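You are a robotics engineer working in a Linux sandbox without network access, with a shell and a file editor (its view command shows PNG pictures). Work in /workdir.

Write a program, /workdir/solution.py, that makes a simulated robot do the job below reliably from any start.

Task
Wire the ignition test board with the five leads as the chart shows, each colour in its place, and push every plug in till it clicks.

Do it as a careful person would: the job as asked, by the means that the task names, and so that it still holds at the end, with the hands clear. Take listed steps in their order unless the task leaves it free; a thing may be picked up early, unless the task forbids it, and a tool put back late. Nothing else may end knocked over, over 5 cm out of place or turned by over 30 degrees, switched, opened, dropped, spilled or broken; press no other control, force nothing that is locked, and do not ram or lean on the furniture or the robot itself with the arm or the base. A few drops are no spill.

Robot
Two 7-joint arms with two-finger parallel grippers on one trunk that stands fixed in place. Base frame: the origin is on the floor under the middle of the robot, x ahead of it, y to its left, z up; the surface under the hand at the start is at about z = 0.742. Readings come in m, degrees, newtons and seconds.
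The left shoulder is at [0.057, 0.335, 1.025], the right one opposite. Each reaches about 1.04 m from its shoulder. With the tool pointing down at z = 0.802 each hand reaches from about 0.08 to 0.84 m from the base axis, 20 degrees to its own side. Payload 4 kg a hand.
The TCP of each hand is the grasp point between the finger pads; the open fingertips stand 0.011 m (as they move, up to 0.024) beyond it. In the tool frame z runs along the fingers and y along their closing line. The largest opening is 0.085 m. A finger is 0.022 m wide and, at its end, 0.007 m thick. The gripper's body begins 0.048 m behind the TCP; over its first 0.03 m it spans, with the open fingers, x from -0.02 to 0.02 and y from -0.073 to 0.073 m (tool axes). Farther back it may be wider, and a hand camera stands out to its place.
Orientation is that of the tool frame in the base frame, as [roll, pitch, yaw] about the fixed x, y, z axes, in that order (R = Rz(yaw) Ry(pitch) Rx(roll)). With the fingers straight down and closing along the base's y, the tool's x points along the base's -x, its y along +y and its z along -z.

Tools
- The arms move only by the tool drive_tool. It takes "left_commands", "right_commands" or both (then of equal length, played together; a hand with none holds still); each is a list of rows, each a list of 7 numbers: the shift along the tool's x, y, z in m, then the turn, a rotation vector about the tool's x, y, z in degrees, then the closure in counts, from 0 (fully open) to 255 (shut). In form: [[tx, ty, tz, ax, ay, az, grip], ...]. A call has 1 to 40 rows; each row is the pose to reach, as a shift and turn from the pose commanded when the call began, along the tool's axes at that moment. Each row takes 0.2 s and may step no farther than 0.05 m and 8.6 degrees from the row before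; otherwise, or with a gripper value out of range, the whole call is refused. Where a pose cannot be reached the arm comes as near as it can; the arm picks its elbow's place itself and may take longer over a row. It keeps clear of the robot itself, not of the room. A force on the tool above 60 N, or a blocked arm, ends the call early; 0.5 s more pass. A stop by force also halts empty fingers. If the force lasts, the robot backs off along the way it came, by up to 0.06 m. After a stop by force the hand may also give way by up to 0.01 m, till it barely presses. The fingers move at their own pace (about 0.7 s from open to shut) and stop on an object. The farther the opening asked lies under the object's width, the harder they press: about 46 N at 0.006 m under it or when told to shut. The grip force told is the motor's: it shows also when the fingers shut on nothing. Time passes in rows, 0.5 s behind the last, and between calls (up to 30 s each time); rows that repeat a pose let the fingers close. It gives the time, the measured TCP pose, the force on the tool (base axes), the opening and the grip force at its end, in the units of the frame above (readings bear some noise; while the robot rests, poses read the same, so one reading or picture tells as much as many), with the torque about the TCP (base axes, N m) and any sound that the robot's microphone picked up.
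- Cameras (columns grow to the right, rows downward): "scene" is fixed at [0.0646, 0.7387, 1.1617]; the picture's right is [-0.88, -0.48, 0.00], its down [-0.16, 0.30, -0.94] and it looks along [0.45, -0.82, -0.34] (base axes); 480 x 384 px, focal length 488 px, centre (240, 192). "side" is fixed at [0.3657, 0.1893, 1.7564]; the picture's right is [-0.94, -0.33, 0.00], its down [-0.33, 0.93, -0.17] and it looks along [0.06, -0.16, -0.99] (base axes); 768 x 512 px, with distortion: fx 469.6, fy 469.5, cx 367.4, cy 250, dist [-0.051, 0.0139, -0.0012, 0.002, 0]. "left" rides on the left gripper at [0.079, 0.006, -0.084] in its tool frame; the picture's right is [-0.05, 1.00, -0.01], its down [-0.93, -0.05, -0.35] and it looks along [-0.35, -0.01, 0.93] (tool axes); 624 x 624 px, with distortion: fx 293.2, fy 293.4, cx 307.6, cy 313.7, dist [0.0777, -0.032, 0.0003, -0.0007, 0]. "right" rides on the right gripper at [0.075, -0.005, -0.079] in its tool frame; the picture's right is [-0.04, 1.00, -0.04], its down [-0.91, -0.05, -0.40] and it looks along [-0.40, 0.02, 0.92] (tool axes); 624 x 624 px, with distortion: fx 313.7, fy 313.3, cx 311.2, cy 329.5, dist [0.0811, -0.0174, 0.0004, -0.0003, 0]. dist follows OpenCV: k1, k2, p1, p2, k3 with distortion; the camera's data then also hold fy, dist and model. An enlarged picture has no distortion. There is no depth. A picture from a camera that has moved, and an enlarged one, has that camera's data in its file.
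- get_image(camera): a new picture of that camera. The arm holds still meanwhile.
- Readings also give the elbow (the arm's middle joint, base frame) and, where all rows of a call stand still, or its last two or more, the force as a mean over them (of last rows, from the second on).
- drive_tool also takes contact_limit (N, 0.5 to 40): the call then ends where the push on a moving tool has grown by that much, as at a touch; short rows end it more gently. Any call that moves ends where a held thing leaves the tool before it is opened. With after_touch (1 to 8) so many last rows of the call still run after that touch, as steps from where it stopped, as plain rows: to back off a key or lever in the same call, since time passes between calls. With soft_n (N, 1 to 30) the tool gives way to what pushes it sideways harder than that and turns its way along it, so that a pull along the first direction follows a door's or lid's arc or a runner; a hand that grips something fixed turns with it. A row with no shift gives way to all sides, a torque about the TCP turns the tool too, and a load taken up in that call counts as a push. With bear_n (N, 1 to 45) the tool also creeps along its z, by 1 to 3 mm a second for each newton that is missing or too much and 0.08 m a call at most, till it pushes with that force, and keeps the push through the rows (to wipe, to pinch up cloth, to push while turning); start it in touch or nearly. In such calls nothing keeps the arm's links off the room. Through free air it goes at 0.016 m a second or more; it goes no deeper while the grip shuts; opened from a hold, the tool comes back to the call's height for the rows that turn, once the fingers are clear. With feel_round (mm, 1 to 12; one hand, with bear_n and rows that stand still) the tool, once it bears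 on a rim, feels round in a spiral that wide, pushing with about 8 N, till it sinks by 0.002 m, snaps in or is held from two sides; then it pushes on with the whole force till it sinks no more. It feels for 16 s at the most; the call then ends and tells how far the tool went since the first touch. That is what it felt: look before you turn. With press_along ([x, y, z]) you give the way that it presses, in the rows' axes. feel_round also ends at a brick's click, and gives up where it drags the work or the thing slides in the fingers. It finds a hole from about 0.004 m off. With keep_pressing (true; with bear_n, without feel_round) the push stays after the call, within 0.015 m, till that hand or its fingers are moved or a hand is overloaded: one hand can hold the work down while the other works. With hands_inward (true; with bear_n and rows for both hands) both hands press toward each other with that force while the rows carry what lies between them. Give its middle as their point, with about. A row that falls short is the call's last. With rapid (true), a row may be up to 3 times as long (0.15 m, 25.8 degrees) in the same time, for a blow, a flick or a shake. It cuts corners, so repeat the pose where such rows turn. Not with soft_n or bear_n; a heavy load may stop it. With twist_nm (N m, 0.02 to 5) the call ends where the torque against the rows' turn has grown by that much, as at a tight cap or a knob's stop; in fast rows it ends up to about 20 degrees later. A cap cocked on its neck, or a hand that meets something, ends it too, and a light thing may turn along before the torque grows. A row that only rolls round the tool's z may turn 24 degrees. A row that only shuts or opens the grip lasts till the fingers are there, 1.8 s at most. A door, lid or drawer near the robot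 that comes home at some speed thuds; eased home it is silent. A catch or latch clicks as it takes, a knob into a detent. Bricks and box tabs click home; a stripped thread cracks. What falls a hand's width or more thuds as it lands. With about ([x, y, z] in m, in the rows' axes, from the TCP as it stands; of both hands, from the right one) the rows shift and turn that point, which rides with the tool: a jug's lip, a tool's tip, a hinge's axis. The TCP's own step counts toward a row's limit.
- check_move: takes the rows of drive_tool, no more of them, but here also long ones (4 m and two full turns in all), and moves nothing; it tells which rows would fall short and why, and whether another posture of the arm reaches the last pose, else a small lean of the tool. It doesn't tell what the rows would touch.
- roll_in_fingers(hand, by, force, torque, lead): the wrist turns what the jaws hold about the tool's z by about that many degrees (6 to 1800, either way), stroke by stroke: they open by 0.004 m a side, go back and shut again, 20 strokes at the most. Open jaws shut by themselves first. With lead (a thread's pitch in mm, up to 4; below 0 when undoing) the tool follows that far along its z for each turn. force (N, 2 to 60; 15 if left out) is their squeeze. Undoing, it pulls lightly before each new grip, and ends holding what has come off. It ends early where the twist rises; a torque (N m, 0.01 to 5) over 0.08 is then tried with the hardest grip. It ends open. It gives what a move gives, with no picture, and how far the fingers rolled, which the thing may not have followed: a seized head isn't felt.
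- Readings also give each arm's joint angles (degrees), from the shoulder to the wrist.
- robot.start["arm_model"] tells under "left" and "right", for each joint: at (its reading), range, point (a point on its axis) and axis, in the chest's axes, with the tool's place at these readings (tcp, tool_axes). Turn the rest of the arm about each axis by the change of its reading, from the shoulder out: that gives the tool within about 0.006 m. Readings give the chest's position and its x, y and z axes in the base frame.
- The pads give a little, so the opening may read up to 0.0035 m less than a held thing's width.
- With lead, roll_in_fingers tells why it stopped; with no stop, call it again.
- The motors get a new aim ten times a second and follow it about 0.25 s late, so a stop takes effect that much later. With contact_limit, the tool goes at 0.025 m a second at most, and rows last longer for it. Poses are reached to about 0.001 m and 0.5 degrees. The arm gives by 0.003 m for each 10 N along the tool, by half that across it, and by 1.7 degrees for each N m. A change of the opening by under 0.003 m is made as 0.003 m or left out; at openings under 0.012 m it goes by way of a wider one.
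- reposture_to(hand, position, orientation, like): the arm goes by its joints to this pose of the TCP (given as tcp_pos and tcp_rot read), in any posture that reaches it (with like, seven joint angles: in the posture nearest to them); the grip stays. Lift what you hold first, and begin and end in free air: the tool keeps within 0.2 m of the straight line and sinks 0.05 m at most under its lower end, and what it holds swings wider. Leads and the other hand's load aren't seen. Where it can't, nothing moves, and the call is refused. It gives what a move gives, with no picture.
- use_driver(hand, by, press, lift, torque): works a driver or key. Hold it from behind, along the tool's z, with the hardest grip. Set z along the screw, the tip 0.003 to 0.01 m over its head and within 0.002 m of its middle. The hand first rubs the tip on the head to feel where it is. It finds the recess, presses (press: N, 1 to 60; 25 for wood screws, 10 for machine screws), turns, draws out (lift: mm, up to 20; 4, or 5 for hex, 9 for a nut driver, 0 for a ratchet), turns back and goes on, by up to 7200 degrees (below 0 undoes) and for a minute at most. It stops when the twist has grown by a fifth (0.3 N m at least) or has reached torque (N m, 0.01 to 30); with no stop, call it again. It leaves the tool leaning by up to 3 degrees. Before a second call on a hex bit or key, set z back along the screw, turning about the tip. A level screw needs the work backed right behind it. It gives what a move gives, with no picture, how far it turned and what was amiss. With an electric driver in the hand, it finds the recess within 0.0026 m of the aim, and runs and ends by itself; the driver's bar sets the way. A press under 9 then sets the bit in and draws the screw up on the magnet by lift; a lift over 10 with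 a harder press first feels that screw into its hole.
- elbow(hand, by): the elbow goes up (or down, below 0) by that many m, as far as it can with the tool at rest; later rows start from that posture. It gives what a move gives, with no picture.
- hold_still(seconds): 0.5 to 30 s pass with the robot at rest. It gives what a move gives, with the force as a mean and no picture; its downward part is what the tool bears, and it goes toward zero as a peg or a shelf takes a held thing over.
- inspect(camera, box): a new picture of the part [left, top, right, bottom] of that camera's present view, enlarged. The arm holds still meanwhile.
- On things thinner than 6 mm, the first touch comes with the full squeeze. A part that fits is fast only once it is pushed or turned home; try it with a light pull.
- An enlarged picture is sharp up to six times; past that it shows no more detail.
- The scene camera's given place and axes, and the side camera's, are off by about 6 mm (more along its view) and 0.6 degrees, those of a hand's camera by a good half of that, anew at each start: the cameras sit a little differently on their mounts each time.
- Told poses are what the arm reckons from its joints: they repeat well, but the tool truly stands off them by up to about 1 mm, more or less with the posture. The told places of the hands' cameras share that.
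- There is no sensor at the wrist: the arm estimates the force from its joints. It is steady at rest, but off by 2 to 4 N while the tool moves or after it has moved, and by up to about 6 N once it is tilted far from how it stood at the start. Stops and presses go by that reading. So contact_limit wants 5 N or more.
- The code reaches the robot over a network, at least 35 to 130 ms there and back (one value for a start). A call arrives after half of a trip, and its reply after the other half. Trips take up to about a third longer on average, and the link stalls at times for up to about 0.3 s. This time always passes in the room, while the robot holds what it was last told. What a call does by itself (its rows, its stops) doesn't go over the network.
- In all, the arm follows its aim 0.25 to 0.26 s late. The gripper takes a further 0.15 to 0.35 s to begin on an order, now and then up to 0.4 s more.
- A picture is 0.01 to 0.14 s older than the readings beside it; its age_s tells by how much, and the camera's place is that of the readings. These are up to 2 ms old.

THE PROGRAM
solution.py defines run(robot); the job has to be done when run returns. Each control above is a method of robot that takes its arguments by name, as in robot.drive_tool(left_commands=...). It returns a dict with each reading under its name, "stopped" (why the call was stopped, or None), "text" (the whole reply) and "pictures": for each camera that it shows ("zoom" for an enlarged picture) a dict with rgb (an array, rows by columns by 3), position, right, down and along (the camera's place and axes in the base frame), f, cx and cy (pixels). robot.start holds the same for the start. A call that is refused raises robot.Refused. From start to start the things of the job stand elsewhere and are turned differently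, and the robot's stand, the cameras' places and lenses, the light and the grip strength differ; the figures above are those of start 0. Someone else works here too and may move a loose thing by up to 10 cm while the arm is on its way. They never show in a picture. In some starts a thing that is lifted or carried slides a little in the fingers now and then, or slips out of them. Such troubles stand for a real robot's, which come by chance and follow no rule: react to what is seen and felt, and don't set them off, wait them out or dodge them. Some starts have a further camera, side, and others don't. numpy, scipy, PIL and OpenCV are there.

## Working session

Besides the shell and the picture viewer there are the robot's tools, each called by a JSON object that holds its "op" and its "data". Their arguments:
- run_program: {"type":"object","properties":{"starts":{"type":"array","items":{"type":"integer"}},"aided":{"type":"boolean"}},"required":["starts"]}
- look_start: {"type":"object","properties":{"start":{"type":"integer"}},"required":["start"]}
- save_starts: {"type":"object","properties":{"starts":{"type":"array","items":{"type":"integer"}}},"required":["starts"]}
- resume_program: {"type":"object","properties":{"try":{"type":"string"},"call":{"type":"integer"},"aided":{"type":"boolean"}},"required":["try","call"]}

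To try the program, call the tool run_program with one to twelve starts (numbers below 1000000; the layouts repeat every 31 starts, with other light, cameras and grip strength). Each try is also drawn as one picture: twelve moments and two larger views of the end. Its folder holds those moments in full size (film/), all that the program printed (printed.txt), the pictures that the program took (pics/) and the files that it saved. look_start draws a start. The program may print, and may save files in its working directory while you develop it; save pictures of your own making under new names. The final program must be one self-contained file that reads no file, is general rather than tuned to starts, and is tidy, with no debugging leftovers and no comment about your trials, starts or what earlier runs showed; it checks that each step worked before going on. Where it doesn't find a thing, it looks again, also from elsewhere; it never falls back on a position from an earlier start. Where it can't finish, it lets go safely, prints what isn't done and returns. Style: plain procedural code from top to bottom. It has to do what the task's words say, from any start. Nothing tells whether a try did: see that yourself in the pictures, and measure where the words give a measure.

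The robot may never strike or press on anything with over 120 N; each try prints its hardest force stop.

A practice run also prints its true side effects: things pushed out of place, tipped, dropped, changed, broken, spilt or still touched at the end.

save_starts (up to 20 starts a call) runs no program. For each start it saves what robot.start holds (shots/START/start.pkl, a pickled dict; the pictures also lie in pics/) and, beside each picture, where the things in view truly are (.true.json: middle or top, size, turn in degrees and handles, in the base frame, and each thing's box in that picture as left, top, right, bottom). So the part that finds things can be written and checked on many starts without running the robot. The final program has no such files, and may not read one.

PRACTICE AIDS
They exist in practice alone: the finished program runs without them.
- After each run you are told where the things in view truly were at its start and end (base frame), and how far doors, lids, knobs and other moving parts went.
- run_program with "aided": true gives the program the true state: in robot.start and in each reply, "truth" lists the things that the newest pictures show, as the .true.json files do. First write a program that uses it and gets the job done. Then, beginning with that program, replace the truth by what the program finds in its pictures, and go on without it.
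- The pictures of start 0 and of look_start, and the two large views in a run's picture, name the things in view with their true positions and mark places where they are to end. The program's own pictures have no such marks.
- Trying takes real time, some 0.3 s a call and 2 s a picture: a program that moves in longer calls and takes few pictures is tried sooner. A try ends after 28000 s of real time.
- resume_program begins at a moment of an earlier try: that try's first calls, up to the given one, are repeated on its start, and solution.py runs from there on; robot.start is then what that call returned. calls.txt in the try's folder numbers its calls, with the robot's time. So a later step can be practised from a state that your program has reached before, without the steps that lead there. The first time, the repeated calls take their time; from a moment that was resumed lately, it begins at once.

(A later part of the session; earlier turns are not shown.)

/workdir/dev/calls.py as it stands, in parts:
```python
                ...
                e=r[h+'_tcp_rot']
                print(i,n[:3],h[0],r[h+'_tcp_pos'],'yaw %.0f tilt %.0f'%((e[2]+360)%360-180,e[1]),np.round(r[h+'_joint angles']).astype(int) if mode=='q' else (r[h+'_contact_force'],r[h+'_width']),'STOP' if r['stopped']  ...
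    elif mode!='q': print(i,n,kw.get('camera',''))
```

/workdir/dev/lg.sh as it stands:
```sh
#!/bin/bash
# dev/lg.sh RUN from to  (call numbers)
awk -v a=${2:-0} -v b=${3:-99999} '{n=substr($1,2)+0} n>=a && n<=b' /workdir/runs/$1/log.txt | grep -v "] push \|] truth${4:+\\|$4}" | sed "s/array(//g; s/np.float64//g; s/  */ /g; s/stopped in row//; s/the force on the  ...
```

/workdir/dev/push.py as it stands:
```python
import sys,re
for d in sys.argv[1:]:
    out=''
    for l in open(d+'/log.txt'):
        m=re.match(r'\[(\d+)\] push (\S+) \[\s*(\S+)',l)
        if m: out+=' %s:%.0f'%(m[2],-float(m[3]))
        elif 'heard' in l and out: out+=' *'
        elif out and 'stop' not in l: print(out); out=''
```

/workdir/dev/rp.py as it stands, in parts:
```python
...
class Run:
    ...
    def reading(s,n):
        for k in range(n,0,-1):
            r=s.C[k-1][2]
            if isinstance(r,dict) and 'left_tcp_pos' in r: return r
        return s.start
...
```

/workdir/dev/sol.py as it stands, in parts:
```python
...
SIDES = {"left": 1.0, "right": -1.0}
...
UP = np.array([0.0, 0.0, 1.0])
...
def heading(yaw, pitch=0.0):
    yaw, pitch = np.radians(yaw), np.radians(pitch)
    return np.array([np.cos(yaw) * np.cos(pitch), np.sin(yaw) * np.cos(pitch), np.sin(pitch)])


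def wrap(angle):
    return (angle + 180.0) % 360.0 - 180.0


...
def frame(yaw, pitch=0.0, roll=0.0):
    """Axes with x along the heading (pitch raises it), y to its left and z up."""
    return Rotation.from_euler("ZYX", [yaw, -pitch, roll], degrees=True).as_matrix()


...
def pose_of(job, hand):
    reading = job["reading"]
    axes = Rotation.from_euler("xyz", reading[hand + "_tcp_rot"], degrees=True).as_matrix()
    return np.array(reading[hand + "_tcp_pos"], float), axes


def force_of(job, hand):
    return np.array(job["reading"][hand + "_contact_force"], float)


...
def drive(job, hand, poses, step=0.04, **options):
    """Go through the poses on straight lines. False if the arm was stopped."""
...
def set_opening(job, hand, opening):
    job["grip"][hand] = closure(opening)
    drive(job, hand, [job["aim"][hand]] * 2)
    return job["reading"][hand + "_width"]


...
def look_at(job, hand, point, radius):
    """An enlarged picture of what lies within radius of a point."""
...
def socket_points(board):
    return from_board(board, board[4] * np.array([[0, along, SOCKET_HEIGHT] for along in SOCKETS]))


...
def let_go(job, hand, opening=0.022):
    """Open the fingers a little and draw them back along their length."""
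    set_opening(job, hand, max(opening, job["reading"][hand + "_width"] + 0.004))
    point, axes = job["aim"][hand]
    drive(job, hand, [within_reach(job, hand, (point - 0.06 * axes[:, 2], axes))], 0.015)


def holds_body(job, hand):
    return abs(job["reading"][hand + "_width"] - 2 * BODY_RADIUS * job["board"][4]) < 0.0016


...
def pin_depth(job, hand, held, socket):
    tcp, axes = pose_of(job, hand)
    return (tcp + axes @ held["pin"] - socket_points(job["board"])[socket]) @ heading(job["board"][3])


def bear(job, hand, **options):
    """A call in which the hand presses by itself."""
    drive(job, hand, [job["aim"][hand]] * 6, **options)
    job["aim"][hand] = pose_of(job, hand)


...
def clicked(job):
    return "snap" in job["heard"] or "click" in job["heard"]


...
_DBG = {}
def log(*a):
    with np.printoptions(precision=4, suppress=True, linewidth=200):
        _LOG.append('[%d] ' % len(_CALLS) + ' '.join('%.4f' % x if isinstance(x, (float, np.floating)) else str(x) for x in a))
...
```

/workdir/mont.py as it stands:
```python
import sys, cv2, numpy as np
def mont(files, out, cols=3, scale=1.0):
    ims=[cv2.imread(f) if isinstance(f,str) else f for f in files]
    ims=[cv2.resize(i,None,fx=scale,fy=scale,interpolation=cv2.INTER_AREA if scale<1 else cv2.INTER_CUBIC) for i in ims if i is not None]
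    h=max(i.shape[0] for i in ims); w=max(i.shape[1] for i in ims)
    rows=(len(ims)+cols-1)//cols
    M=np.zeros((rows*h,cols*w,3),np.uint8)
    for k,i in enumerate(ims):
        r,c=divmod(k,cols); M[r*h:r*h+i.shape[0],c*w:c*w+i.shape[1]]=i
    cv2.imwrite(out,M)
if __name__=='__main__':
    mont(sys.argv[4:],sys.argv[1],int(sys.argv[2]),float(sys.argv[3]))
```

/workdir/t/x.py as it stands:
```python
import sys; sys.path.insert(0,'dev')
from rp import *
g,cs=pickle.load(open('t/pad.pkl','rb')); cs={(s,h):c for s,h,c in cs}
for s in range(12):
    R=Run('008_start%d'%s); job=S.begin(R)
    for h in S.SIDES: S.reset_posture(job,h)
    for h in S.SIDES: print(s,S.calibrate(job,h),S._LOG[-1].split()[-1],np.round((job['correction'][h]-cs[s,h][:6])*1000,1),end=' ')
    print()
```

```bash
cd /workdir && dev/lg.sh 009_start7 40 260 'close\|again\|down' | head -70; python3 dev/push.py runs/009_start7;  python3 dev/push.py runs/009_start9;  python3 dev/push.py runs/009_start0
```

```text
[47] stop  20 (left hand): limit
[47] touch left [0.499 0.128 0.732] -0.001 [-0.2 0.4 1.2]
[53] stop  19 (right hand): limit
[53] touch right [ 0.507 -0.083 0.732] -0.000 [-0.8 1.9 -1.9]
[60] scene r1.7 o1.7 y1.7 y1.7 g1.7 g1.7 b1.7 r1.7 o1.7 b1.7 o1.7 g1.7 o1.6 o1.3 o1.2 o1.2 o1.2 g1.0 o1.2 o1.2 o0.91 o1.2 y1.1 o1.0 o0.84 y1.0 o1.0 o1.1 g1.1 y0.77 o1.0
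[60] TAKE red [-0.104 -0.044 0.010] -40.4 8 right
[69] grip 8 {cost: 0.027, blocked: 0.0, shift: 0.0, opening: 0.024, depth: 0.002, tilt: 8.6, yaw: -42.5}
[75] width 0.011
[79] held [-3.5 0.449 21.1] lean 8.6 was [-2.3 0. 21.8] 8.9 support 0.818
[85] socket [6, 7, 8, 9, 10, 8, 8] [ 0.167 0.480 -0.132 -0.05 0. ] 0.254
[85] slid 0.000 0.846 7.3
[90] entered 0.005 [-6.7 0.4 3.1]
[105] heard snap
[116] scene o1.7 y1.7 g1.7 g1.7 r1.7 o1.7 y1.7 o1.7 o1.7 g1.7 b1.7 b1.1 o1.3 o1.3 o1.3 o1.2 o1.2 o1.0 o1.2 g0.99 o1.2 y0.88 o1.1 y1.1 o1.0 o1.0 o0.85 g0.84 o1.0
[116] TAKE red [-0.09 0.054 0.010] 42.0 10 right
[125] grip 10 {cost: -0.058, blocked: 0.0, shift: 0.0, opening: 0.024, depth: 0.002, tilt: 9.7, yaw: 42.5}
[130] stop  7 (right hand): limit
[131] width 0.011
[135] held [-2.3 0.179 22.6] lean 8.9 was [-1.7 0. 22.1] 9.1 support 0.907
[141] socket [9, 10, 10, 10] [ 2.5 -0.206 -1.2 -0.144 0. ] 0.352
[141] slid 0.000 0.846 8.3
[145] entered 0.004 [-4.7 1.3 4.4]
[167] stop  17 (left hand): limit
[168] holding [-9.2 7.4 30.6] time: 240.9
[194] lay [-0.118 -0.232 0. ] 4.3
[198] stop  2 (right hand): limit
[207] scene r1.7 o1.7 g1.7 g1.7 y1.7 r1.7 y1.7 g1.7 b1.7 b1.6 o1.6 r1.2 g1.3 o1.2 o1.2 r1.2 o1.2 o1.2 o1.1 o0.84 y1.1 o1.0 y0.80 o1.0 r1.0 g0.73
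[207] TAKE red [-0.102 -0.238 0.005] -3.1 10 right
[216] grip 10 {cost: -0.12, blocked: 0.0, shift: 0.0, opening: 0.024, depth: 0.006, tilt: 8.4, yaw: -2.3}
[224] width 0.011
[225] stop  3 (right hand): limit
[227] stop  1 (right hand): limit
[227] lay [-0.162 -0.262 0. ] 4.3
[229] stop  1 (right hand): limit
[230] stop  2 (right hand): limit
[238] scene r1.7 o1.7 y1.7 y1.7 g1.7 b1.7 b1.7 g1.7 r1.7 o1.7 r1.7 o1.3 o1.3 r1.0 r1.3 o1.3 o1.2 o1.2 o1.2 o1.2 o1.0 r1.0 b0.95 o0.95 r1.2 o0.95 o1.2 o1.2 b0.99 r1.0 r1.1
[238] TAKE red [-0.1 -0.242 0.005] -3.1 10 right
[247] grip 10 None
[247] grip None None
[247] setback blocked
[253] scene y1.7 y1.7 g1.7 g1.7 b1.7 r1.7 o1.7 r1.7 g1.7 o1.6 b1.5 o1.3 y1.0 o1.2 y1.2 o1.2 r1.0 o1.0 g1.1 o0.74
[253] TAKE red [-0.112 -0.232 0.022] -3.1 10 right
 5.3:7 5.7:7 7.3:5 8.3:6 8.6:8 8.6:9 9.2:11 9.5:12 9.7:14 10.0:16 10.4:18 11.2:20 12.9:18 12.9:19 13.0:21 * 14.3:21
 4.8:5 5.5:8 5.5:6 7.0:7 7.1:9 7.3:12 7.4:14 8.3:15 8.2:15 8.3:19 8.2:21 8.9:21 9.5:22 10.0:23 12.1:22 13.2:21 14.0:23 15.2:23 15.9:22
 16.1:-0 16.1:2 16.1:4 16.2:7 16.2:8 16.2:11 16.2:13 16.2:16 16.2:17 16.1:20 16.3:24 16.2:26 18.7:22 18.7:21 18.6:24 20.8:23 20.8:24 23.9:24 23.9:25 26.1:23
 5.2:5 5.5:6 6.0:7 6.6:9 6.6:11 7.8:10 8.9:12 9.0:14 9.0:16 9.0:18 9.1:20 10.8:19 10.9:21 13.0:19 14.1:21 14.1:23 15.9:22
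 16.0:-1 16.0:1 15.9:4 15.9:6 15.9:10 16.0:12 15.9:13 16.0:15 16.0:17 16.0:20 16.0:21 16.0:23 16.0:26 16.0:27 17.6:27 17.6:29 19.2:29 20.7:28 20.7:31 22.7:28 22.9:30 25.2:28
 4.5:6 5.0:7 6.2:7 7.1:7 7.1:9 8.4:10 8.4:11 8.4:13 9.0:15 9.1:17 9.8:18 9.8:20 12.5:17 12.4:20 14.6:17 14.7:20 16.4:19
 16.4:-2 16.3:1 16.4:3 16.4:5 16.4:9 16.4:10 16.4:12 16.4:15 16.3:16 16.4:19 16.4:21 16.4:22 16.4:24 16.4:26 16.5:27 18.5:27 20.3:26 20.3:27 21.8:26 23.3:26 24.3:26 24.3:29 26.3:27
 4.3:8 4.7:9 7.1:9 7.3:10 7.5:11 7.5:12 7.9:15 8.3:17 8.5:18 8.7:19 8.8:22 9.1:22 9.5:25 9.7:27 9.7:27 * 13.8:22
 3.2:1 3.1:3 3.1:4 3.1:8 3.2:10 3.4:12 3.9:12 5.9:9 6.2:11 6.1:14 6.7:16 6.8:18 7.1:20 7.1:22 7.4:23 7.5:24 8.0:25 8.1:27 8.1:28 8.1:30 8.1:33 8.2:34 10.7:31 * 12.9:30
 4.4:6 4.8:8 5.6:8 5.6:9 5.6:11 7.8:10 7.8:12 7.9:15 8.4:16 8.5:18 8.5:20 9.5:19 9.6:21 9.6:23 9.6:24 9.6:25 9.7:27 10.8:28 * 13.5:24
 4.9:7 5.8:9 6.0:11 8.4:8 8.5:10 8.8:10 8.8:11 9.1:13 9.7:16 9.7:17 10.0:20 10.2:21 * 14.4:16
 3.7:9 4.0:11 4.4:13 4.5:14 4.9:15 5.1:17 7.9:14 7.8:16 8.0:19 8.4:21 8.4:22 8.5:23 8.7:25 8.8:27 8.8:27 8.9:30 9.1:31 9.4:34 9.4:36 11.1:34 * 16.2:26
 6.6:2 6.9:4 7.2:4 7.9:7 8.1:8 8.6:10 9.2:11 * 12.5:7
 4.0:6 4.4:7 6.8:6 7.1:8 7.4:9 7.4:10 7.8:12 7.8:13 8.0:15 8.7:17 8.9:19 9.1:20 9.4:22 9.5:22 * 13.4:17
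 3.1:7 3.6:9 3.5:10 4.0:11 6.6:10 6.6:12 6.9:13 6.9:14 7.1:16 7.1:16 7.2:18 7.4:21 7.5:22 7.8:23 7.8:24 7.9:26 8.0:27 8.7:29 8.8:30 9.0:32 9.1:31 * 13.3:27
 8.5:0 8.5:3 8.5:5 8.5:7 8.5:8 8.5:9 8.5:11 8.8:14 9.1:15 9.6:17 9.6:18 10.0:19 10.3:20 * 13.2:17
 4.7:3 5.2:4 6.5:5 7.9:5 8.4:7 8.8:8 8.9:10 9.2:11 9.4:12 9.9:14 10.2:14 10.7:17 10.8:18 12.7:17 * 13.5:18
 8.0:1 8.0:3 7.9:6 8.0:7 8.0:11 8.1:12 8.2:15 8.5:16 8.7:19 8.8:19 8.7:21 9.1:22 9.1:24 9.1:26 * 13.3:20
 5.0:5 5.9:7 8.3:6 8.7:7 8.8:9 9.2:10 9.7:13 9.8:14 10.2:16 10.6:18 11.0:19 13.4:16 * 14.5:15
 9.0:0 9.0:3 9.0:6 9.0:8 9.0:10 9.0:13 9.1:15 9.6:17 9.9:19 9.9:21 9.9:21 10.7:22 11.4:23 * 14.4:19
 5.8:6 7.1:6 7.6:8 7.9:9 8.3:11 8.3:12 8.7:14 9.4:16 9.5:18 9.9:20 11.9:18 * 13.5:18
 5.3:7 6.6:7 8.1:7 8.1:8 8.5:9 9.0:11 9.5:13 9.5:14 9.9:15 9.9:16 10.4:18 10.9:19 10.9:20 * 14.6:16
 5.1:5 6.7:6 7.2:7 7.2:8 7.6:10 7.7:10 8.0:11 8.9:14 8.8:14 9.3:16 9.4:17 9.8:18 * 12.2:16
 5.2:6 7.1:5 7.9:6 8.6:8 9.0:10 9.2:10 9.6:12 10.0:15 10.0:16 10.6:18 10.6:18 12.9:16 * 14.4:15
 4.5:5 5.3:6 7.7:5 8.4:6 8.4:7 8.6:9 8.9:11 9.1:12 9.7:14 10.1:16 10.3:17 10.6:18 * 13.1:15
```

```bash
cd /workdir && cat dev/push.py; cat test.sh build.sh; ls t; cat dev/rp.py | head -60; ls runs
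```

```text
import sys,re
for d in sys.argv[1:]:
    out=''
    for l in open(d+'/log.txt'):
        m=re.match(r'\[(\d+)\] push (\S+) \[\s*(\S+)',l)
        if m: out+=' %s:%.0f'%(m[2],-float(m[3]))
        elif 'heard' in l and out: out+=' *'
        elif out and 'stop' not in l: print(out); out=''
#!/bin/bash
# ./test.sh t/x.py : solution = src + test main + wrap
cd /workdir; cat src/*.py $1 dev/wrap.py > solution.py; cat src/*.py dev/wrap.py > dev/sol.py; python3 -m py_compile solution.py
#!/bin/bash
# ./build.sh dev|final
cd /workdir
if [ "$1" = final ]; then cat src/*.py | grep -v '#DEV$' > solution.py; else cat src/*.py dev/wrap.py > solution.py; fi
cat src/*.py dev/wrap.py > dev/sol.py
python3 -m py_compile solution.py
lim.py
pad.pkl
padfit.py
padfit2.py
pads.py
res.py
res2.py
x.py
import pickle,glob,os,sys,types,cv2,numpy as np
sys.path.insert(0,'/workdir'); sys.path.insert(0,'/workdir/dev')
import sol as S
from mont import mont
np.set_printoptions(precision=4,suppress=True,linewidth=200)
class Refused(Exception): pass
class Run:
    def __init__(s,d):
        s.d=d if d.startswith('runs') else 'runs/'+d
        s.start,s.C=pickle.load(open(s.d+'/calls.pkl','rb'))
        f=[x for x in sorted(glob.glob(s.d+'/pics/*.png'),key=lambda x:int(os.path.basename(x).split('_')[0])) if not os.path.basename(x).startswith('000')]
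        pc=[i+1 for i,c in enumerate(s.C) if isinstance(c[2],dict) and c[2].get('pictures')]
        s.files=dict(zip(pc,f[len(f)-len(pc):])); s.i=0; s.Refused=Refused
    def reply(s,n):
        r=s.C[n-1][2]
        if isinstance(r,str): raise Refused(r)
        r=dict(r)
        if n in s.files: r['pictures']={k:dict(p,rgb=cv2.imread(s.files[n])[:,:,::-1].copy()) for k,p in r['pictures'].items()}
        return r
    def __getattr__(s,name):
        def call(**kw):
            s.i+=1; assert s.C[s.i-1][0]==name,(s.i,name,s.C[s.i-1][0]); return s.reply(s.i)
        return call
    def reading(s,n):
        for k in range(n,0,-1):
            r=s.C[k-1][2]
            if isinstance(r,dict) and 'left_tcp_pos' in r: return r
        return s.start
    def job(s,n):
        """job state as recorded at call n"""
        s.i=0; job=S.begin(s)
        for k in range(n,0,-1):
            if len(s.C[k-1])>3: job.update(pickle.loads(s.C[k-1][3])); break
        job['reading']=s.reading(n); s.i=n
        return job
    def view(s,job,n):
        job['reading']=s.reading(n)
        return S.as_view(job,s.C[n-1][1]['camera'],list(s.reply(n)['pictures'].values())[0])
    def truth(s,n): return s.C[n-1][2].get('truth',[])
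def show(view,gamma=0.7,k=1):
    im=(255*(view['rgb'][:,:,::-1]/255.)**gamma).astype(np.uint8).copy()
    return im if k==1 else cv2.resize(im,None,fx=k,fy=k,interpolation=cv2.INTER_CUBIC)
def dots(im,px,col=(255,0,255),r=1,k=1):
    for p in np.reshape(px,(-1,2)):
        if abs(p).max()<5000: cv2.circle(im,(int(round((p[0]+.5)*k-.5)),int(round((p[1]+.5)*k-.5))),r,col,-1 if r<3 else 1)
    return im
def text(im,t):
    cv2.putText(im,str(t),(5,28),0,0.9,(0,0,0),4); cv2.putText(im,str(t),(5,28),0,0.9,(255,255,255),2); return im
def plug_over(im,job,view,pose,col=(255,0,255)):
    pts,_,_=S.outline(view,pose,S.plug_parts(job['board'][4])); return dots(im,S.project(view,S.from_plug(pose,pts)),col)
def plane(view,o,a,b,ra,rb,res,grid=0.005):
    A,B=np.meshgrid(np.arange(ra[0],ra[1],res),np.arange(rb[0],rb[1],res))
    uv=S.project(view,np.array(o)+A[...,None]*np.array(a)+B[...,None]*np.array(b)).astype(np.float32)
    im=cv2.remap(show(view),uv[...,0],uv[...,1],cv2.INTER_CUBIC)
    if grid:
        ov=im.copy()
        for k in range(int(np.ceil(ra[0]/grid)),int(ra[1]/grid)+1):
            x=int(round((k*grid-ra[0])/res)); cv2.line(ov,(x,0),(x,im.shape[0]),(0,0,255) if k==0 else (0,255,255),1); cv2.putText(im,str(round(k*grid*1000)),(x-8,12),0,.4,(255,0,0),1)
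        for k in range(int(np.ceil(rb[0]/grid)),int(rb[1]/grid)+1):
            y=int(round((k*grid-rb[0])/res)); cv2.line(ov,(0,y),(im.shape[1],y),(0,0,255) if k==0 else (0,255,255),1); cv2.putText(im,str(round(k*grid*1000)),(0,y+4),0,.4,(255,0,0),1)
002_start0
003_start0
004_start0
005_start1
005_start13
005_start2
005_start3
005_start5
005_start6
005_start7
005_start8
006_start0
006_start13
006_start2
006_start5
007_start0
007_start7
008_start0
008_start1
008_start10
008_start11
008_start2
008_start3
008_start4
008_start5
008_start6
008_start7
008_start8
008_start9
009_start0
009_start7
009_start8
009_start9
```

```bash
cd /workdir && cat t/res2.py | head -30; cat > dev/push2.py <<'E'
import sys,re,pickle,numpy as np
sys.path.insert(0,'dev')
from rp import *
d=sys.argv[1]; which=[int(a) for a in sys.argv[2:]]
R=Run(d); seqs=[];cur=[]
for l in open(R.d+'/log.txt'):
    m=re.match(r'\[(\d+)\] push (\S+) ',l)
    if m: cur.append((int(m[1]),float(m[2])))
    elif cur and 'heard' not in l and 'stop' not in l: seqs.append(cur);cur=[]
for k in which:
    s=seqs[k]; n0=s[0][0]
    job=R.job(n0); hand='left' if 'left_commands' in R.C[n0-1][1] else 'right'
    F=S.frame(job['board'][3])
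    n1=n0-1 if 'bear_n' not in R.C[n0-1][1] else n0-2
    r0=R.reading(n1); job['reading']=r0; p0,a0=S.pose_of(job,hand)
    pin=np.array([-0.0295,0,0.0245]); 
    print('seq',k,hand,'call',n1)
    for n in range(n1,s[-1][0]+2):
        r=job['reading']=R.reading(n); p,a=S.pose_of(job,hand)
        f=np.subtract(r[hand+'_contact_force'],r0[hand+'_contact_force']); t=np.subtract(r[hand+'_torque'],r0[hand+'_torque'])
        m=t-np.cross(a@pin,f)
        rot=S.Rotation.from_matrix(a@a0.T).as_rotvec(degrees=True)@F
        print(n,'pin %5.1f %4.1f %4.1f'%tuple((p+a@pin-p0-a0@pin)@F*1000-[3,0,0]),'rot %4.1f %4.1f %4.1f'%tuple(rot),'F %5.1f %4.1f %4.1f'%tuple(f@F),'M %5.2f %5.2f %5.2f'%tuple(m@F),r.get('heard',''))
E
python3 dev/push2.py 009_start9 3 4 5; python3 dev/push2.py 009_start7 1
```

```text
import sys; sys.path.insert(0,'dev'); sys.path.insert(0,'t')
from rp import *
from scipy.optimize import least_squares
from scipy.spatial.transform import Rotation
def load(s):
    R=Run('008_start%d'%s); job=R.job(55)
    ns=[n for n in R.files if R.C[n-1][0]=='inspect']
    views=[R.view(job,n) for n in ns]
    for v,n in zip(views,ns): v['n']=n; v['q']=R.reading(n)[v['hand']+'_joint angles']; v['f0']=v['focal'].copy(); v['age']=R.C[n-1][2]['pictures']['zoom'].get('age_s')
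    return R,job,views[:4],views[4:-2],views[-2:]
if __name__=='__main__':
  for s in (7,6,3,0):
    R,job,pads,views,_=load(s)
    sg=sum([S.match_holes(v,job['board'],0.006) for v in views],[])
    for mode in ('base','f','trans','rot','both'):
        def err(x):
            b=x[:5]; sp=np.array([0.004]*3+[0.007]*3+[0.0006]*3); c={'left':x[5:14]*sp,'right':x[14:23]*sp}
            for i,v in enumerate(views):
                cc=c[v['hand']].copy(); d=x[25+6*i:31+6*i]
                if mode in('trans','both'): cc[6:]+=d[:3]*0.0006
                if mode in('rot','both'): cc[3:6]+=d[3:]*0.002
                S.place_camera(v,cc)
                v['focal']=v['f0']*(1+(0.01*x[23+(v['hand']=='right')] if mode=='f' else 0))
            return np.r_[S.hole_errors(b,sg)/0.05,x[5:]]
        f=least_squares(err,np.r_[job['board'],np.zeros(20+6*len(views))],x_scale='jac',max_nfev=12)
        print(s,mode,'rms %.3f'%(f.fun[:2*len(sg)].std()*0.05),f.x[:5],f.x[5:8]*4,f.x[14:17]*4,f.x[23:25], 'chi %.0f'%(f.x[25:]**2).sum())
seq 3 right call 324
324 pin  -3.0  0.0  0.0 rot  0.0  0.0  0.0 F   0.0  0.0  0.0 M  0.00  0.00  0.00 
325 pin   4.6 -0.3 -0.8 rot -0.0  0.4  0.1 F  -6.6  2.1 -0.1 M -0.26 -0.21 -0.27 
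326 pin   5.5 -0.2 -1.0 rot -0.1  0.5 -0.0 F  -9.4  0.6  2.2 M -0.07 -0.27 -0.20 
327 pin   5.7 -0.2 -0.9 rot -0.1  0.6 -0.0 F -10.8  0.4  2.3 M -0.08 -0.38 -0.16 
328 pin   8.1 -0.2 -0.9 rot -0.0  0.4  0.0 F  -7.6  1.5 -0.2 M -0.22 -0.25 -0.10 
329 pin   8.2 -0.2 -0.9 rot -0.1  0.6 -0.0 F -10.1  1.1  0.9 M -0.23 -0.23 -0.10 
330 pin   8.5 -0.2 -1.0 rot -0.1  0.7 -0.0 F  -9.9  0.7  1.2 M -0.11  0.07 -0.09 
331 pin   8.5 -0.3 -1.0 rot -0.0  0.8  0.1 F -11.1  0.6  1.7 M -0.05  0.08 -0.04 
332 pin   8.8 -0.4 -1.0 rot -0.1  0.9 -0.0 F -13.3  0.4  3.2 M -0.07  0.10 -0.02 
333 pin   9.4 -0.3 -0.9 rot -0.1  1.0 -0.0 F -16.3 -0.2  3.0 M  0.09 -0.19 -0.06 
334 pin   9.4 -0.2 -0.9 rot -0.1  1.0  0.1 F -16.7 -0.1  2.8 M  0.08 -0.20 -0.04 
335 pin   9.7 -0.2 -1.0 rot -0.1  1.2 -0.0 F -19.6 -1.7  4.2 M  0.34 -0.27  0.04 
336 pin   9.9 -0.2 -0.8 rot -0.1  1.3  0.1 F -21.0  1.2  4.2 M -0.06 -0.23 -0.06 
337 pin  14.1 -0.3 -0.9 rot -0.1  1.0 -0.1 F -16.1  1.0  3.2 M -0.31  0.02 -0.17 snap
338 pin  14.1 -0.3 -0.9 rot -0.0  1.0 -0.1 F -17.4  1.7  3.4 M -0.32 -0.04 -0.20 
seq 4 right call 429
429 pin  -3.0  0.0 -0.0 rot  0.0  0.0  0.0 F   0.0  0.0  0.0 M  0.00  0.00  0.00 
430 pin   4.3 -0.2 -1.0 rot  0.0  0.5  0.0 F  -8.9 -1.0  1.1 M  0.13 -0.26  0.07 
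431 pin   4.6 -0.2 -1.0 rot -0.1  0.6 -0.0 F -11.2 -0.8  2.1 M -0.04 -0.25  0.04 
432 pin   5.0 -0.2 -1.2 rot -0.1  0.7 -0.0 F -13.1 -0.5  2.6 M -0.10 -0.23 -0.06 
433 pin   5.1 -0.2 -1.3 rot -0.1  0.8 -0.0 F -13.6 -0.5  2.5 M -0.11 -0.25 -0.06 
434 pin   5.4 -0.1 -1.3 rot -0.2  0.8 -0.0 F -15.2 -2.2  3.6 M  0.11 -0.31  0.02 
435 pin   5.7 -0.1 -1.3 rot -0.2  0.9 -0.0 F -17.2 -1.8  3.7 M  0.13 -0.42  0.05 
436 pin   8.5 -0.3 -1.4 rot -0.1  0.8 -0.0 F -14.4 -0.5  3.0 M -0.09 -0.44  0.14 
437 pin   8.4 -0.3 -1.3 rot -0.2  0.9 -0.0 F -15.9 -1.3  3.5 M -0.10 -0.42  0.12 
438 pin   8.6 -0.3 -1.3 rot -0.2  1.1  0.1 F -19.2 -1.2  4.4 M -0.08 -0.43  0.13 
439 pin   9.0 -0.2 -1.0 rot -0.3  1.2  0.1 F -21.1 -1.5  5.3 M -0.05 -0.31  0.13 
440 pin   9.0 -0.2 -0.9 rot -0.3  1.2  0.1 F -21.6 -1.4  5.0 M -0.06 -0.33  0.12 
441 pin   9.1 -0.1 -0.9 rot -0.3  1.3  0.2 F -23.2 -1.0  5.1 M -0.09 -0.39  0.13 
442 pin   9.3 -0.2 -0.9 rot -0.4  1.4  0.0 F -25.3 -2.5  7.4 M -0.09 -0.32  0.11 
443 pin   9.5 -0.2 -1.0 rot -0.4  1.4  0.2 F -26.8 -2.1  6.2 M -0.24 -0.36  0.03 
444 pin   9.4 -0.2 -1.4 rot -0.4  1.6  0.3 F -27.2 -2.0  4.3 M -0.16 -0.43  0.04 
445 pin   9.5 -0.3 -1.4 rot -0.4  1.7  0.2 F -29.6 -2.6  5.3 M -0.17 -0.46  0.05 
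446 pin   9.7 -0.2 -1.3 rot -0.4  1.8  0.3 F -31.4 -2.8  5.9 M -0.17 -0.45  0.04 
447 pin  10.1 -0.2 -1.3 rot -0.5  1.9  0.2 F -33.8 -3.2  8.0 M -0.21 -0.42  0.06 
448 pin  10.0 -0.1 -1.3 rot -0.5  2.0  0.3 F -36.1 -3.3  8.4 M -0.19 -0.46  0.05 
449 pin  11.8  0.4 -1.2 rot -0.4  2.1  0.4 F -33.8 -3.2  5.5 M  0.05 -0.27  0.01 
450 pin  16.9  0.8 -1.1 rot -0.3  1.8  0.3 F -26.3 -1.3  3.9 M -0.07 -0.35 -0.32 snap
451 pin  17.0  0.9 -1.2 rot  0.1  0.4  0.2 F  -4.0  2.2 -5.9 M -0.28 -0.32  0.07 
seq 5 left call 524
524 pin  -3.0 -0.0 -0.0 rot  0.0  0.0  0.0 F   0.0  0.0  0.0 M  0.00  0.00  0.00 
525 pin   6.9 -0.4  0.2 rot  0.1  0.1  0.0 F  -2.5  1.9  1.0 M -0.17 -0.16 -0.02 
526 pin   7.2 -0.2  0.2 rot  0.1  0.2  0.0 F  -3.5  1.6  1.0 M -0.19 -0.21 -0.00 
527 pin   7.5 -0.4  0.2 rot  0.1  0.2  0.0 F  -4.5  2.6  1.8 M -0.24 -0.14 -0.02 
528 pin   8.3 -0.3  0.1 rot  0.2  0.3  0.0 F  -7.0  3.8  2.7 M -0.25 -0.14 -0.09 
529 pin   8.4 -0.4  0.1 rot  0.2  0.4 -0.1 F  -7.6  2.9  2.0 M -0.24 -0.17 -0.09 
530 pin   8.9 -0.4  0.1 rot  0.2  0.5 -0.1 F  -9.8  3.6  3.5 M -0.14 -0.03 -0.10 
531 pin   9.5 -0.3  0.2 rot  0.3  0.5  0.0 F -11.2  4.1  4.7 M -0.09 -0.16 -0.04 
532 pin  12.8 -0.3  0.2 rot  0.2  0.5 -0.1 F  -6.6  3.5  1.9 M -0.33  0.12 -0.07 snap
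533 pin  13.6 -0.4  0.2 rot  0.2  0.4 -0.1 F  -7.9  3.9  3.0 M -0.18  0.03 -0.04 
seq 1 right call 144
144 pin  -3.0 -0.0  0.0 rot  0.0  0.0  0.0 F   0.0  0.0  0.0 M  0.00  0.00  0.00 
145 pin   4.6  0.5  0.3 rot -0.1  0.2  0.1 F  -4.6  1.7  4.4 M -0.25  0.30 -0.02 
146 pin   5.3  0.5  0.3 rot -0.1  0.3  0.1 F  -7.5  0.6  6.2 M -0.19  0.25 -0.02 
147 pin   5.3  0.5  0.4 rot -0.1  0.4  0.1 F  -6.5  0.9  4.2 M -0.19  0.24 -0.03 
148 pin   6.8  0.3  0.0 rot -0.1  0.5  0.1 F  -7.3  1.7  5.1 M -0.25  0.22 -0.07 
149 pin   6.9  0.4  0.1 rot -0.1  0.5  0.1 F  -8.8  1.6  5.4 M -0.26  0.20 -0.08 
150 pin   7.1  0.5 -0.0 rot -0.2  0.7  0.1 F -11.8  1.1  6.5 M -0.29  0.22 -0.10 
151 pin   7.2  0.5  0.0 rot -0.2  0.8  0.1 F -13.8  1.4  7.5 M -0.29  0.22 -0.08 
152 pin   8.1  0.4  0.3 rot -0.2  0.9  0.1 F -15.1  1.1  8.4 M -0.34  0.26 -0.10 
153 pin   8.0  0.5  0.3 rot -0.2  1.1  0.2 F -15.2  1.7  7.3 M -0.38  0.32 -0.08 
154 pin   8.1  0.4  0.4 rot -0.3  1.3  0.2 F -19.2  1.4  8.9 M -0.37  0.35 -0.08 
155 pin   8.0  0.5  0.2 rot -0.2  1.5  0.3 F -20.6  1.5  7.1 M -0.34  0.20 -0.05 
156 pin   8.7  0.3  0.2 rot -0.3  1.5  0.2 F -20.9  0.2  6.1 M -0.27  0.35 -0.04 
157 pin   9.3  0.2  0.0 rot -0.3  1.5  0.2 F -21.6  0.7  6.2 M -0.35  0.24 -0.08 
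158 pin   9.8  0.2  0.0 rot -0.3  1.5  0.2 F -23.0  1.3  8.3 M -0.37  0.40 -0.03 
159 pin  11.9 -0.1  0.1 rot -0.3  1.7  0.2 F -22.3  0.9  3.2 M -0.51 -0.12 -0.09 
160 pin  13.0  0.0 -0.2 rot -0.3  1.6  0.2 F -20.9  1.6  2.6 M -0.45  0.02 -0.10 
161 pin  13.9 -0.3 -0.1 rot -0.4  1.6  0.2 F -22.9  1.3  3.1 M -0.60 -0.07 -0.02 
162 pin  15.0 -0.7 -0.1 rot -0.4  1.6  0.2 F -22.7  0.1  1.6 M -0.36 -0.23  0.05 
163 pin  15.7 -0.8  0.1 rot -0.4  1.7  0.2 F -21.5  1.3 -2.5 M -0.64 -0.45 -0.03 
164 pin  16.0 -0.8  0.4 rot -0.1  0.4 -0.0 F  -0.3  3.5 -9.3 M -0.75 -0.37 -0.16 
```

```bash
cd /workdir && cat > dev/resume.py <<'E'
"""dev/resume.py t/x.py RUN:CALL ... : solution = src + embedded job states (picked by time) + test + wrap"""
import sys,pickle,base64,zlib,os
sys.path.insert(0,'dev')
os.system('cat src/*.py dev/wrap.py > dev/sol.py')
from rp import *
states={}
for a in sys.argv[2:]:
    d,n=a.split(':'); R=Run(d); job=R.job(int(n))
    t=job['reading']['time']; key=(t,tuple(job['reading']['left_tcp_pos']),tuple(job['reading']['right_tcp_pos']))
    nxt=pickle.loads(R.C[int(n)][3]); job.update(nxt)
    for k in ('robot','reading'): job.pop(k)
    for v in job['camera'].values(): v['rgb']=np.zeros_like(v['rgb'])
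    states[key]=job
blob=base64.b64encode(zlib.compress(pickle.dumps(states))).decode()
open('/tmp/emb.py','w').write('''

def resumed(robot):
    import pickle,base64,zlib
    states=pickle.loads(zlib.decompress(base64.b64decode(%r)))
    s=robot.start
    key=min(states,key=lambda k:np.abs(np.subtract(k[1]+k[2],s['left_tcp_pos']+s['right_tcp_pos'])).sum())
    job=dict(states[key],robot=robot,reading=s); _DBG['job']=job
    log('resumed',key,s['time'],s['left_tcp_pos'],s['right_tcp_pos'])
    return job
'''%blob+open(sys.argv[1]).read())
os.system('./test.sh /tmp/emb.py')
E
cat > t/wig.py <<'E'

def run(robot):
    job = resumed(robot)
    hand = [h for h in SIDES if holds_body(job, h)][0]
    board = job["board"]; inward = heading(board[3]); F = frame(board[3])
    tcp, axes0 = pose_of(job, hand)
    socket = np.linalg.norm(socket_points(board) - tcp, axis=1).argmin()
    held = {"pin": (socket_points(board)[socket] - 0.003 * inward - tcp) @ axes0}
    idle = force_of(job, hand)
    def say(what):
        tcp, axes = pose_of(job, hand)
        print(what, np.round((tcp + axes @ held['pin'] - socket_points(board)[socket]) @ F * 1000, 1), np.round(Rotation.from_matrix(axes @ axes0.T).as_rotvec(degrees=True) @ F, 1), np.round((force_of(job, hand) - idle) @ F, 1), job['reading'].get('heard', ''))
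    job['heard'] = ''
    point, axes = job["aim"][hand]
    drive(job, hand, [(point + 0.011 * inward, axes)], 0.0015, contact_limit=10)
    say('entered')
    if pin_depth(job, hand, held, socket) < 0.003:
        bear(job, hand, bear_n=9, feel_round=4, press_along=(inward @ axes).tolist())
        say('felt')
    pivot = held["pin"] - 0.004 * inward @ axes0
    for stroke in range(7):
        point, axes = job["aim"][hand]
        way = []
        for k, pitch in enumerate((1.5, 3, 3, 1.5, 0, -1.5, -2, -1, 0.3), 1):
            turned = Rotation.from_rotvec(-pitch * F[:, 1], degrees=True).as_matrix() @ axes
            way.append((point + (axes - turned) @ pivot + 0.0025 * min(k / 2, 1) * inward, turned))
        drive(job, hand, way)
        say('stroke')
        if clicked(job) or pin_depth(job, hand, held, socket) > 0.017: break
    let_go(job, hand)
E
python3 dev/resume.py t/wig.py 009_start7:144 009_start8:200 009_start9:429
```

```text
(no output)
```

{"op": "resume_program", "data": {"try": "009_start7", "call": 144, "aided": true}}

```text
start 7: the program ran to its end; ended at 235 s after 10 calls; force stops 0; side effects: none; picture: runs/010_start7/film.png
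truly, at the start (base frame, m): red lead middle [0.402, 0.039, 0.734]; red plug middle [0.512, 0.069, 0.737], turned -109.0 degrees; red plug middle [0.503, -0.037, 0.737], turned -133.0 degrees; orange lead middle [0.427, -0.271, 0.734]; orange plug middle [0.506, -0.182, 0.737], turned -66.0 degrees; orange plug middle [0.553, -0.265, 0.737], turned -71.0 degrees; green lead middle [0.384, 0.237, 0.734]; green plug middle [0.496, 0.208, 0.737], turned -127.0 degrees; green plug middle [0.456, 0.138, 0.737], turned -147.0 degrees; blue lead middle [0.373, -0.152, 0.734]; blue plug middle [0.458, -0.088, 0.737], turned -87.0 degrees; blue plug middle [0.487, -0.119, 0.737], turned -79.0 degrees; yellow lead middle [0.319, 0.078, 0.734]; yellow plug middle [0.438, 0.117, 0.737], turned -114.0 degrees; yellow plug middle [0.408, -0.027, 0.737], turned -119.0 degrees; dowel sleeve middle [0.418, 0.423, 0.749], turned -48.0 degrees
truly, at the end (base frame, m): red lead middle [0.506, -0.172, 0.746]; red plug middle [0.611, -0.208, 0.761], turned -86.0 degrees; red plug middle [0.604, -0.115, 0.761], turned -85.0 degrees; orange lead middle [0.427, -0.272, 0.734]; orange plug middle [0.507, -0.182, 0.737], turned -65.0 degrees; orange plug middle [0.553, -0.265, 0.737], turned -71.0 degrees; green lead middle [0.384, 0.237, 0.734]; green plug middle [0.496, 0.208, 0.737], turned -127.0 degrees; green plug middle [0.456, 0.138, 0.737], turned -147.0 degrees; blue lead middle [0.373, -0.152, 0.734]; blue plug middle [0.458, -0.087, 0.737], turned -86.0 degrees; blue plug middle [0.487, -0.119, 0.737], turned -80.0 degrees; yellow lead middle [0.319, 0.078, 0.734]; yellow plug middle [0.438, 0.117, 0.737], turned -114.0 degrees; yellow plug middle [0.408, -0.027, 0.737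], turned -119.0 degrees; ignition test board middle [0.66, 0.047, 0.809], turned -85.0 degrees
entered [ 4.6 -0.1  0.3] [-0.1  0.2  0.1] [-4.3  1.7  4.6] 
stroke [6.6 0.  0.3] [-0.3  0.3  0.2] [-7.2  1.9  5.4] 
stroke [7.2 0.  0.3] [-0.3 -0.   0.4] [-7.4  2.4  2.4] 
stroke [7.7 0.1 0.4] [-0.4 -0.1  0. ] [-12.8   2.1   6.2] 
stroke [ 8.1 -0.   0.3] [-0.6 -0.1  0.1] [-17.    2.2   7.4] 
stroke [8.9 0.3 0.1] [-0.4 -0.1  0. ] [-20.1   2.2   8.9] 
stroke [9.4 0.2 0.1] [-0.6 -0.3  0.3] [-22.3   0.2   8. ] 
stroke [13.4 -0.3  0.1] [-0.4 -0.9  0.1] [-20.5   0.6   7.9] snap
```

{"op": "resume_program", "data": {"try": "009_start9", "call": 429, "aided": true}}

```text
start 9: the program ran to its end; ended at 649 s after 10 calls; force stops 0; side effects: none; picture: runs/011_start9/film.png
truly, at the start (base frame, m): red lead middle [0.353, -0.156, 0.738]; red plug middle [0.458, -0.133, 0.741], turned -68.0 degrees; red plug middle [0.459, -0.113, 0.741], turned -68.0 degrees; orange lead middle [0.302, -0.359, 0.737]; orange plug middle [0.424, -0.325, 0.741], turned -84.0 degrees; orange plug middle [0.403, -0.414, 0.741], turned -102.0 degrees; green lead middle [0.417, 0.053, 0.739]; green plug middle [0.518, 0.082, 0.741], turned -97.0 degrees; green plug middle [0.537, 0.028, 0.741], turned -81.0 degrees; blue lead middle [0.377, -0.221, 0.737]; blue plug middle [0.492, -0.21, 0.741], turned -97.0 degrees; blue plug middle [0.485, -0.261, 0.741], turned -97.0 degrees; yellow lead middle [0.407, 0.014, 0.737]; yellow plug middle [0.502, -0.05, 0.741], turned -127.0 degrees; yellow plug middle [0.491, -0.059, 0.741], turned -122.0 degrees; dowel sleeve middle [0.442, 0.297, 0.753], turned -85.0 degrees
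truly, at the end (base frame, m): red lead middle [0.331, -0.035, 0.753]; red plug middle [0.337, -0.148, 0.741], turned 96.0 degrees; red plug middle [0.397, -0.126, 0.741], turned -125.0 degrees; orange lead middle [0.459, -0.297, 0.745]; orange plug middle [0.562, -0.337, 0.763], turned -94.0 degrees; orange plug middle [0.565, -0.286, 0.763], turned -93.0 degrees; green lead middle [0.474, -0.332, 0.752]; green plug middle [0.556, -0.424, 0.763], turned -94.0 degrees; green plug middle [0.567, -0.249, 0.763], turned -93.0 degrees; blue lead middle [0.452, -0.147, 0.746]; blue plug middle [0.535, -0.2, 0.741], turned -138.0 degrees; blue plug middle [0.567, -0.175, 0.763], turned -94.0 degrees; yellow lead middle [0.407, 0.014, 0.737]; yellow plug middle [0.502, -0.05, 0.741], turned -127.0 degrees; yellow plug middle [0.491, -0.059, 0.741], turned -122.0 degrees; ignition test board middle [0.635, -0.23, 0.809], turned -94.0 degrees
entered [ 4.  -0.3 -0.8] [ 0.   0.5 -0. ] [-8.7 -0.7  1.1] 
stroke [ 5.2 -0.4 -1.1] [0.1 0.5 0.2] [-9.9 -0.5  2.2] 
stroke [ 5.8 -0.3 -1.1] [ 0.1 -0.1  0.3] [-11.6   0.9   1.4] 
stroke [ 8.5 -0.4 -1.4] [-0.  -0.3 -0. ] [-12.6   0.9   2.6] 
stroke [ 8.9 -0.4 -1.4] [-0.1 -0.5  0.1] [-17.6  -1.2   6.3] 
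stroke [ 9.3 -0.2 -1.3] [-0.3 -0.7  0.4] [-21.9  -2.6   4.5] 
stroke [ 9.7 -0.2 -1.4] [-0.2 -0.6  0.2] [-24.4  -3.5   7.9] 
stroke [ 9.9 -0.3 -1.1] [-0.3 -0.7  0.1] [-29.1  -5.9  10. ]
```

{"op": "resume_program", "data": {"try": "009_start8", "call": 200, "aided": true}}

```text
start 8: the program ran to its end; ended at 302 s after 11 calls; force stops 0; side effects: none; picture: runs/012_start8/film.png
truly, at the start (base frame, m): red lead middle [0.337, -0.037, 0.752]; red plug middle [0.456, -0.072, 0.755], turned -131.0 degrees; red plug middle [0.405, -0.066, 0.755], turned -47.0 degrees; orange lead middle [0.353, -0.276, 0.752]; orange plug middle [0.456, -0.319, 0.755], turned -126.0 degrees; orange plug middle [0.452, -0.336, 0.755], turned -110.0 degrees; green lead middle [0.422, 0.215, 0.752]; green plug middle [0.528, 0.215, 0.755], turned -135.0 degrees; green plug middle [0.519, 0.13, 0.755], turned -125.0 degrees; blue lead middle [0.338, -0.139, 0.752]; blue plug middle [0.428, -0.118, 0.755], turned -98.0 degrees; blue plug middle [0.467, -0.153, 0.755], turned -101.0 degrees; yellow lead middle [0.385, 0.102, 0.752]; yellow plug middle [0.475, 0.061, 0.755], turned -154.0 degrees; yellow plug middle [0.465, 0.001, 0.755], turned -127.0 degrees; ignition test board middle [0.617, -0.048, 0.826], turned -97.0 degrees
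truly, at the end (base frame, m): red lead middle [0.424, -0.237, 0.764]; red plug middle [0.529, -0.193, 0.778], turned -97.0 degrees; red plug middle [0.517, -0.284, 0.778], turned -97.0 degrees; orange lead middle [0.353, -0.276, 0.752]; orange plug middle [0.456, -0.319, 0.755], turned -126.0 degrees; orange plug middle [0.452, -0.336, 0.755], turned -110.0 degrees; green lead middle [0.422, 0.215, 0.752]; green plug middle [0.528, 0.215, 0.755], turned -135.0 degrees; green plug middle [0.519, 0.13, 0.755], turned -125.0 degrees; blue lead middle [0.342, -0.141, 0.752]; blue plug middle [0.439, -0.119, 0.755], turned -95.0 degrees; blue plug middle [0.467, -0.153, 0.755], turned -101.0 degrees; yellow lead middle [0.427, 0.074, 0.758]; yellow plug middle [0.556, 0.053, 0.779], turned -97.0 degrees; yellow plug middle [0.484, -0.017, 0.755], turned -123.0 degrees; ignition test board middle [0.618, -0.048, 0.826], turned -97.0 degrees
entered [ 0.3 -0.1  0.1] [0.1 0.3 0. ] [-1.2 -0.4  2.2] 
felt [ 5.9 -0.1  1.3] [2.5 2.6 0.2] [-2.1 -0.7 -0.4] 
stroke [ 6.  -0.2  1.2] [2.5 2.3 0.1] [-5.9  0.8  1.4] 
stroke [ 6.3 -0.2  1.2] [2.5 2.5 0.2] [-10.6   2.5   3.8] 
stroke [ 6.6 -0.1  1.1] [2.9 2.5 0. ] [-13.2   2.8   3.7] 
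stroke [ 7.  -0.1  1.1] [2.7 2.  0.1] [-17.6   3.3   7.4] 
stroke [ 7.4 -0.3  1. ] [2.9 2.4 0.2] [-21.2   3.1   6.5] 
stroke [ 8.  -0.2  0.9] [3.  2.  0.1] [-23.3   4.9   6.8] 
stroke [ 8.4 -0.1  1.1] [ 3.1  2.1 -0.1] [-29.8   5.4   9. ]
```

```bash
cd /workdir && python3 - <<'E'
s=open('t/wig.py').read()
i=s.index('    pivot =')
open('t/wig_head.py','w').write(s[:i])
open('t/wig2.py','w').write(s[:i]+'''    pivot = held["pin"] - 0.004 * inward @ axes0
    point, axes = job["aim"][hand]
    def go(x=0, y=0, z=0, pitch=0, yaw=0):
        turned = Rotation.from_rotvec(-pitch * F[:, 1] + yaw * UP, degrees=True).as_matrix() @ axes0
        drive(job, hand, [(point + (axes - turned) @ pivot + F @ [x, y, z] / 1000, turned)] * 2)
        say('%g %g %g %g %g' % (x, y, z, pitch, yaw))
    look_at(job, hand, socket_points(board)[socket], 0.025)
    go(3); go(6)
    for z in (1, 2, 3, 0, -1, -2, -3, 0): go(6, z=z)
    for y in (1, 2, 3, 0, -1, -2, -3, 0): go(6, y=y)
    for yaw in (1.5, 3, 0, -1.5, -3, 0): go(6, yaw=yaw)
    go(0)
    look_at(job, hand, socket_points(board)[socket], 0.025)
    set_opening(job, hand, 0.02); say('open')
    look_at(job, hand, socket_points(board)[socket], 0.025)
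    set_opening(job, hand, 0); say('shut')
    for x in range(2, 16, 2):
        go(x)
        if clicked(job): break
    let_go(job, hand)
''')
E
python3 dev/resume.py t/wig2.py 009_start7:144 009_start8:200 009_start9:429
```

```text
(no output)
```

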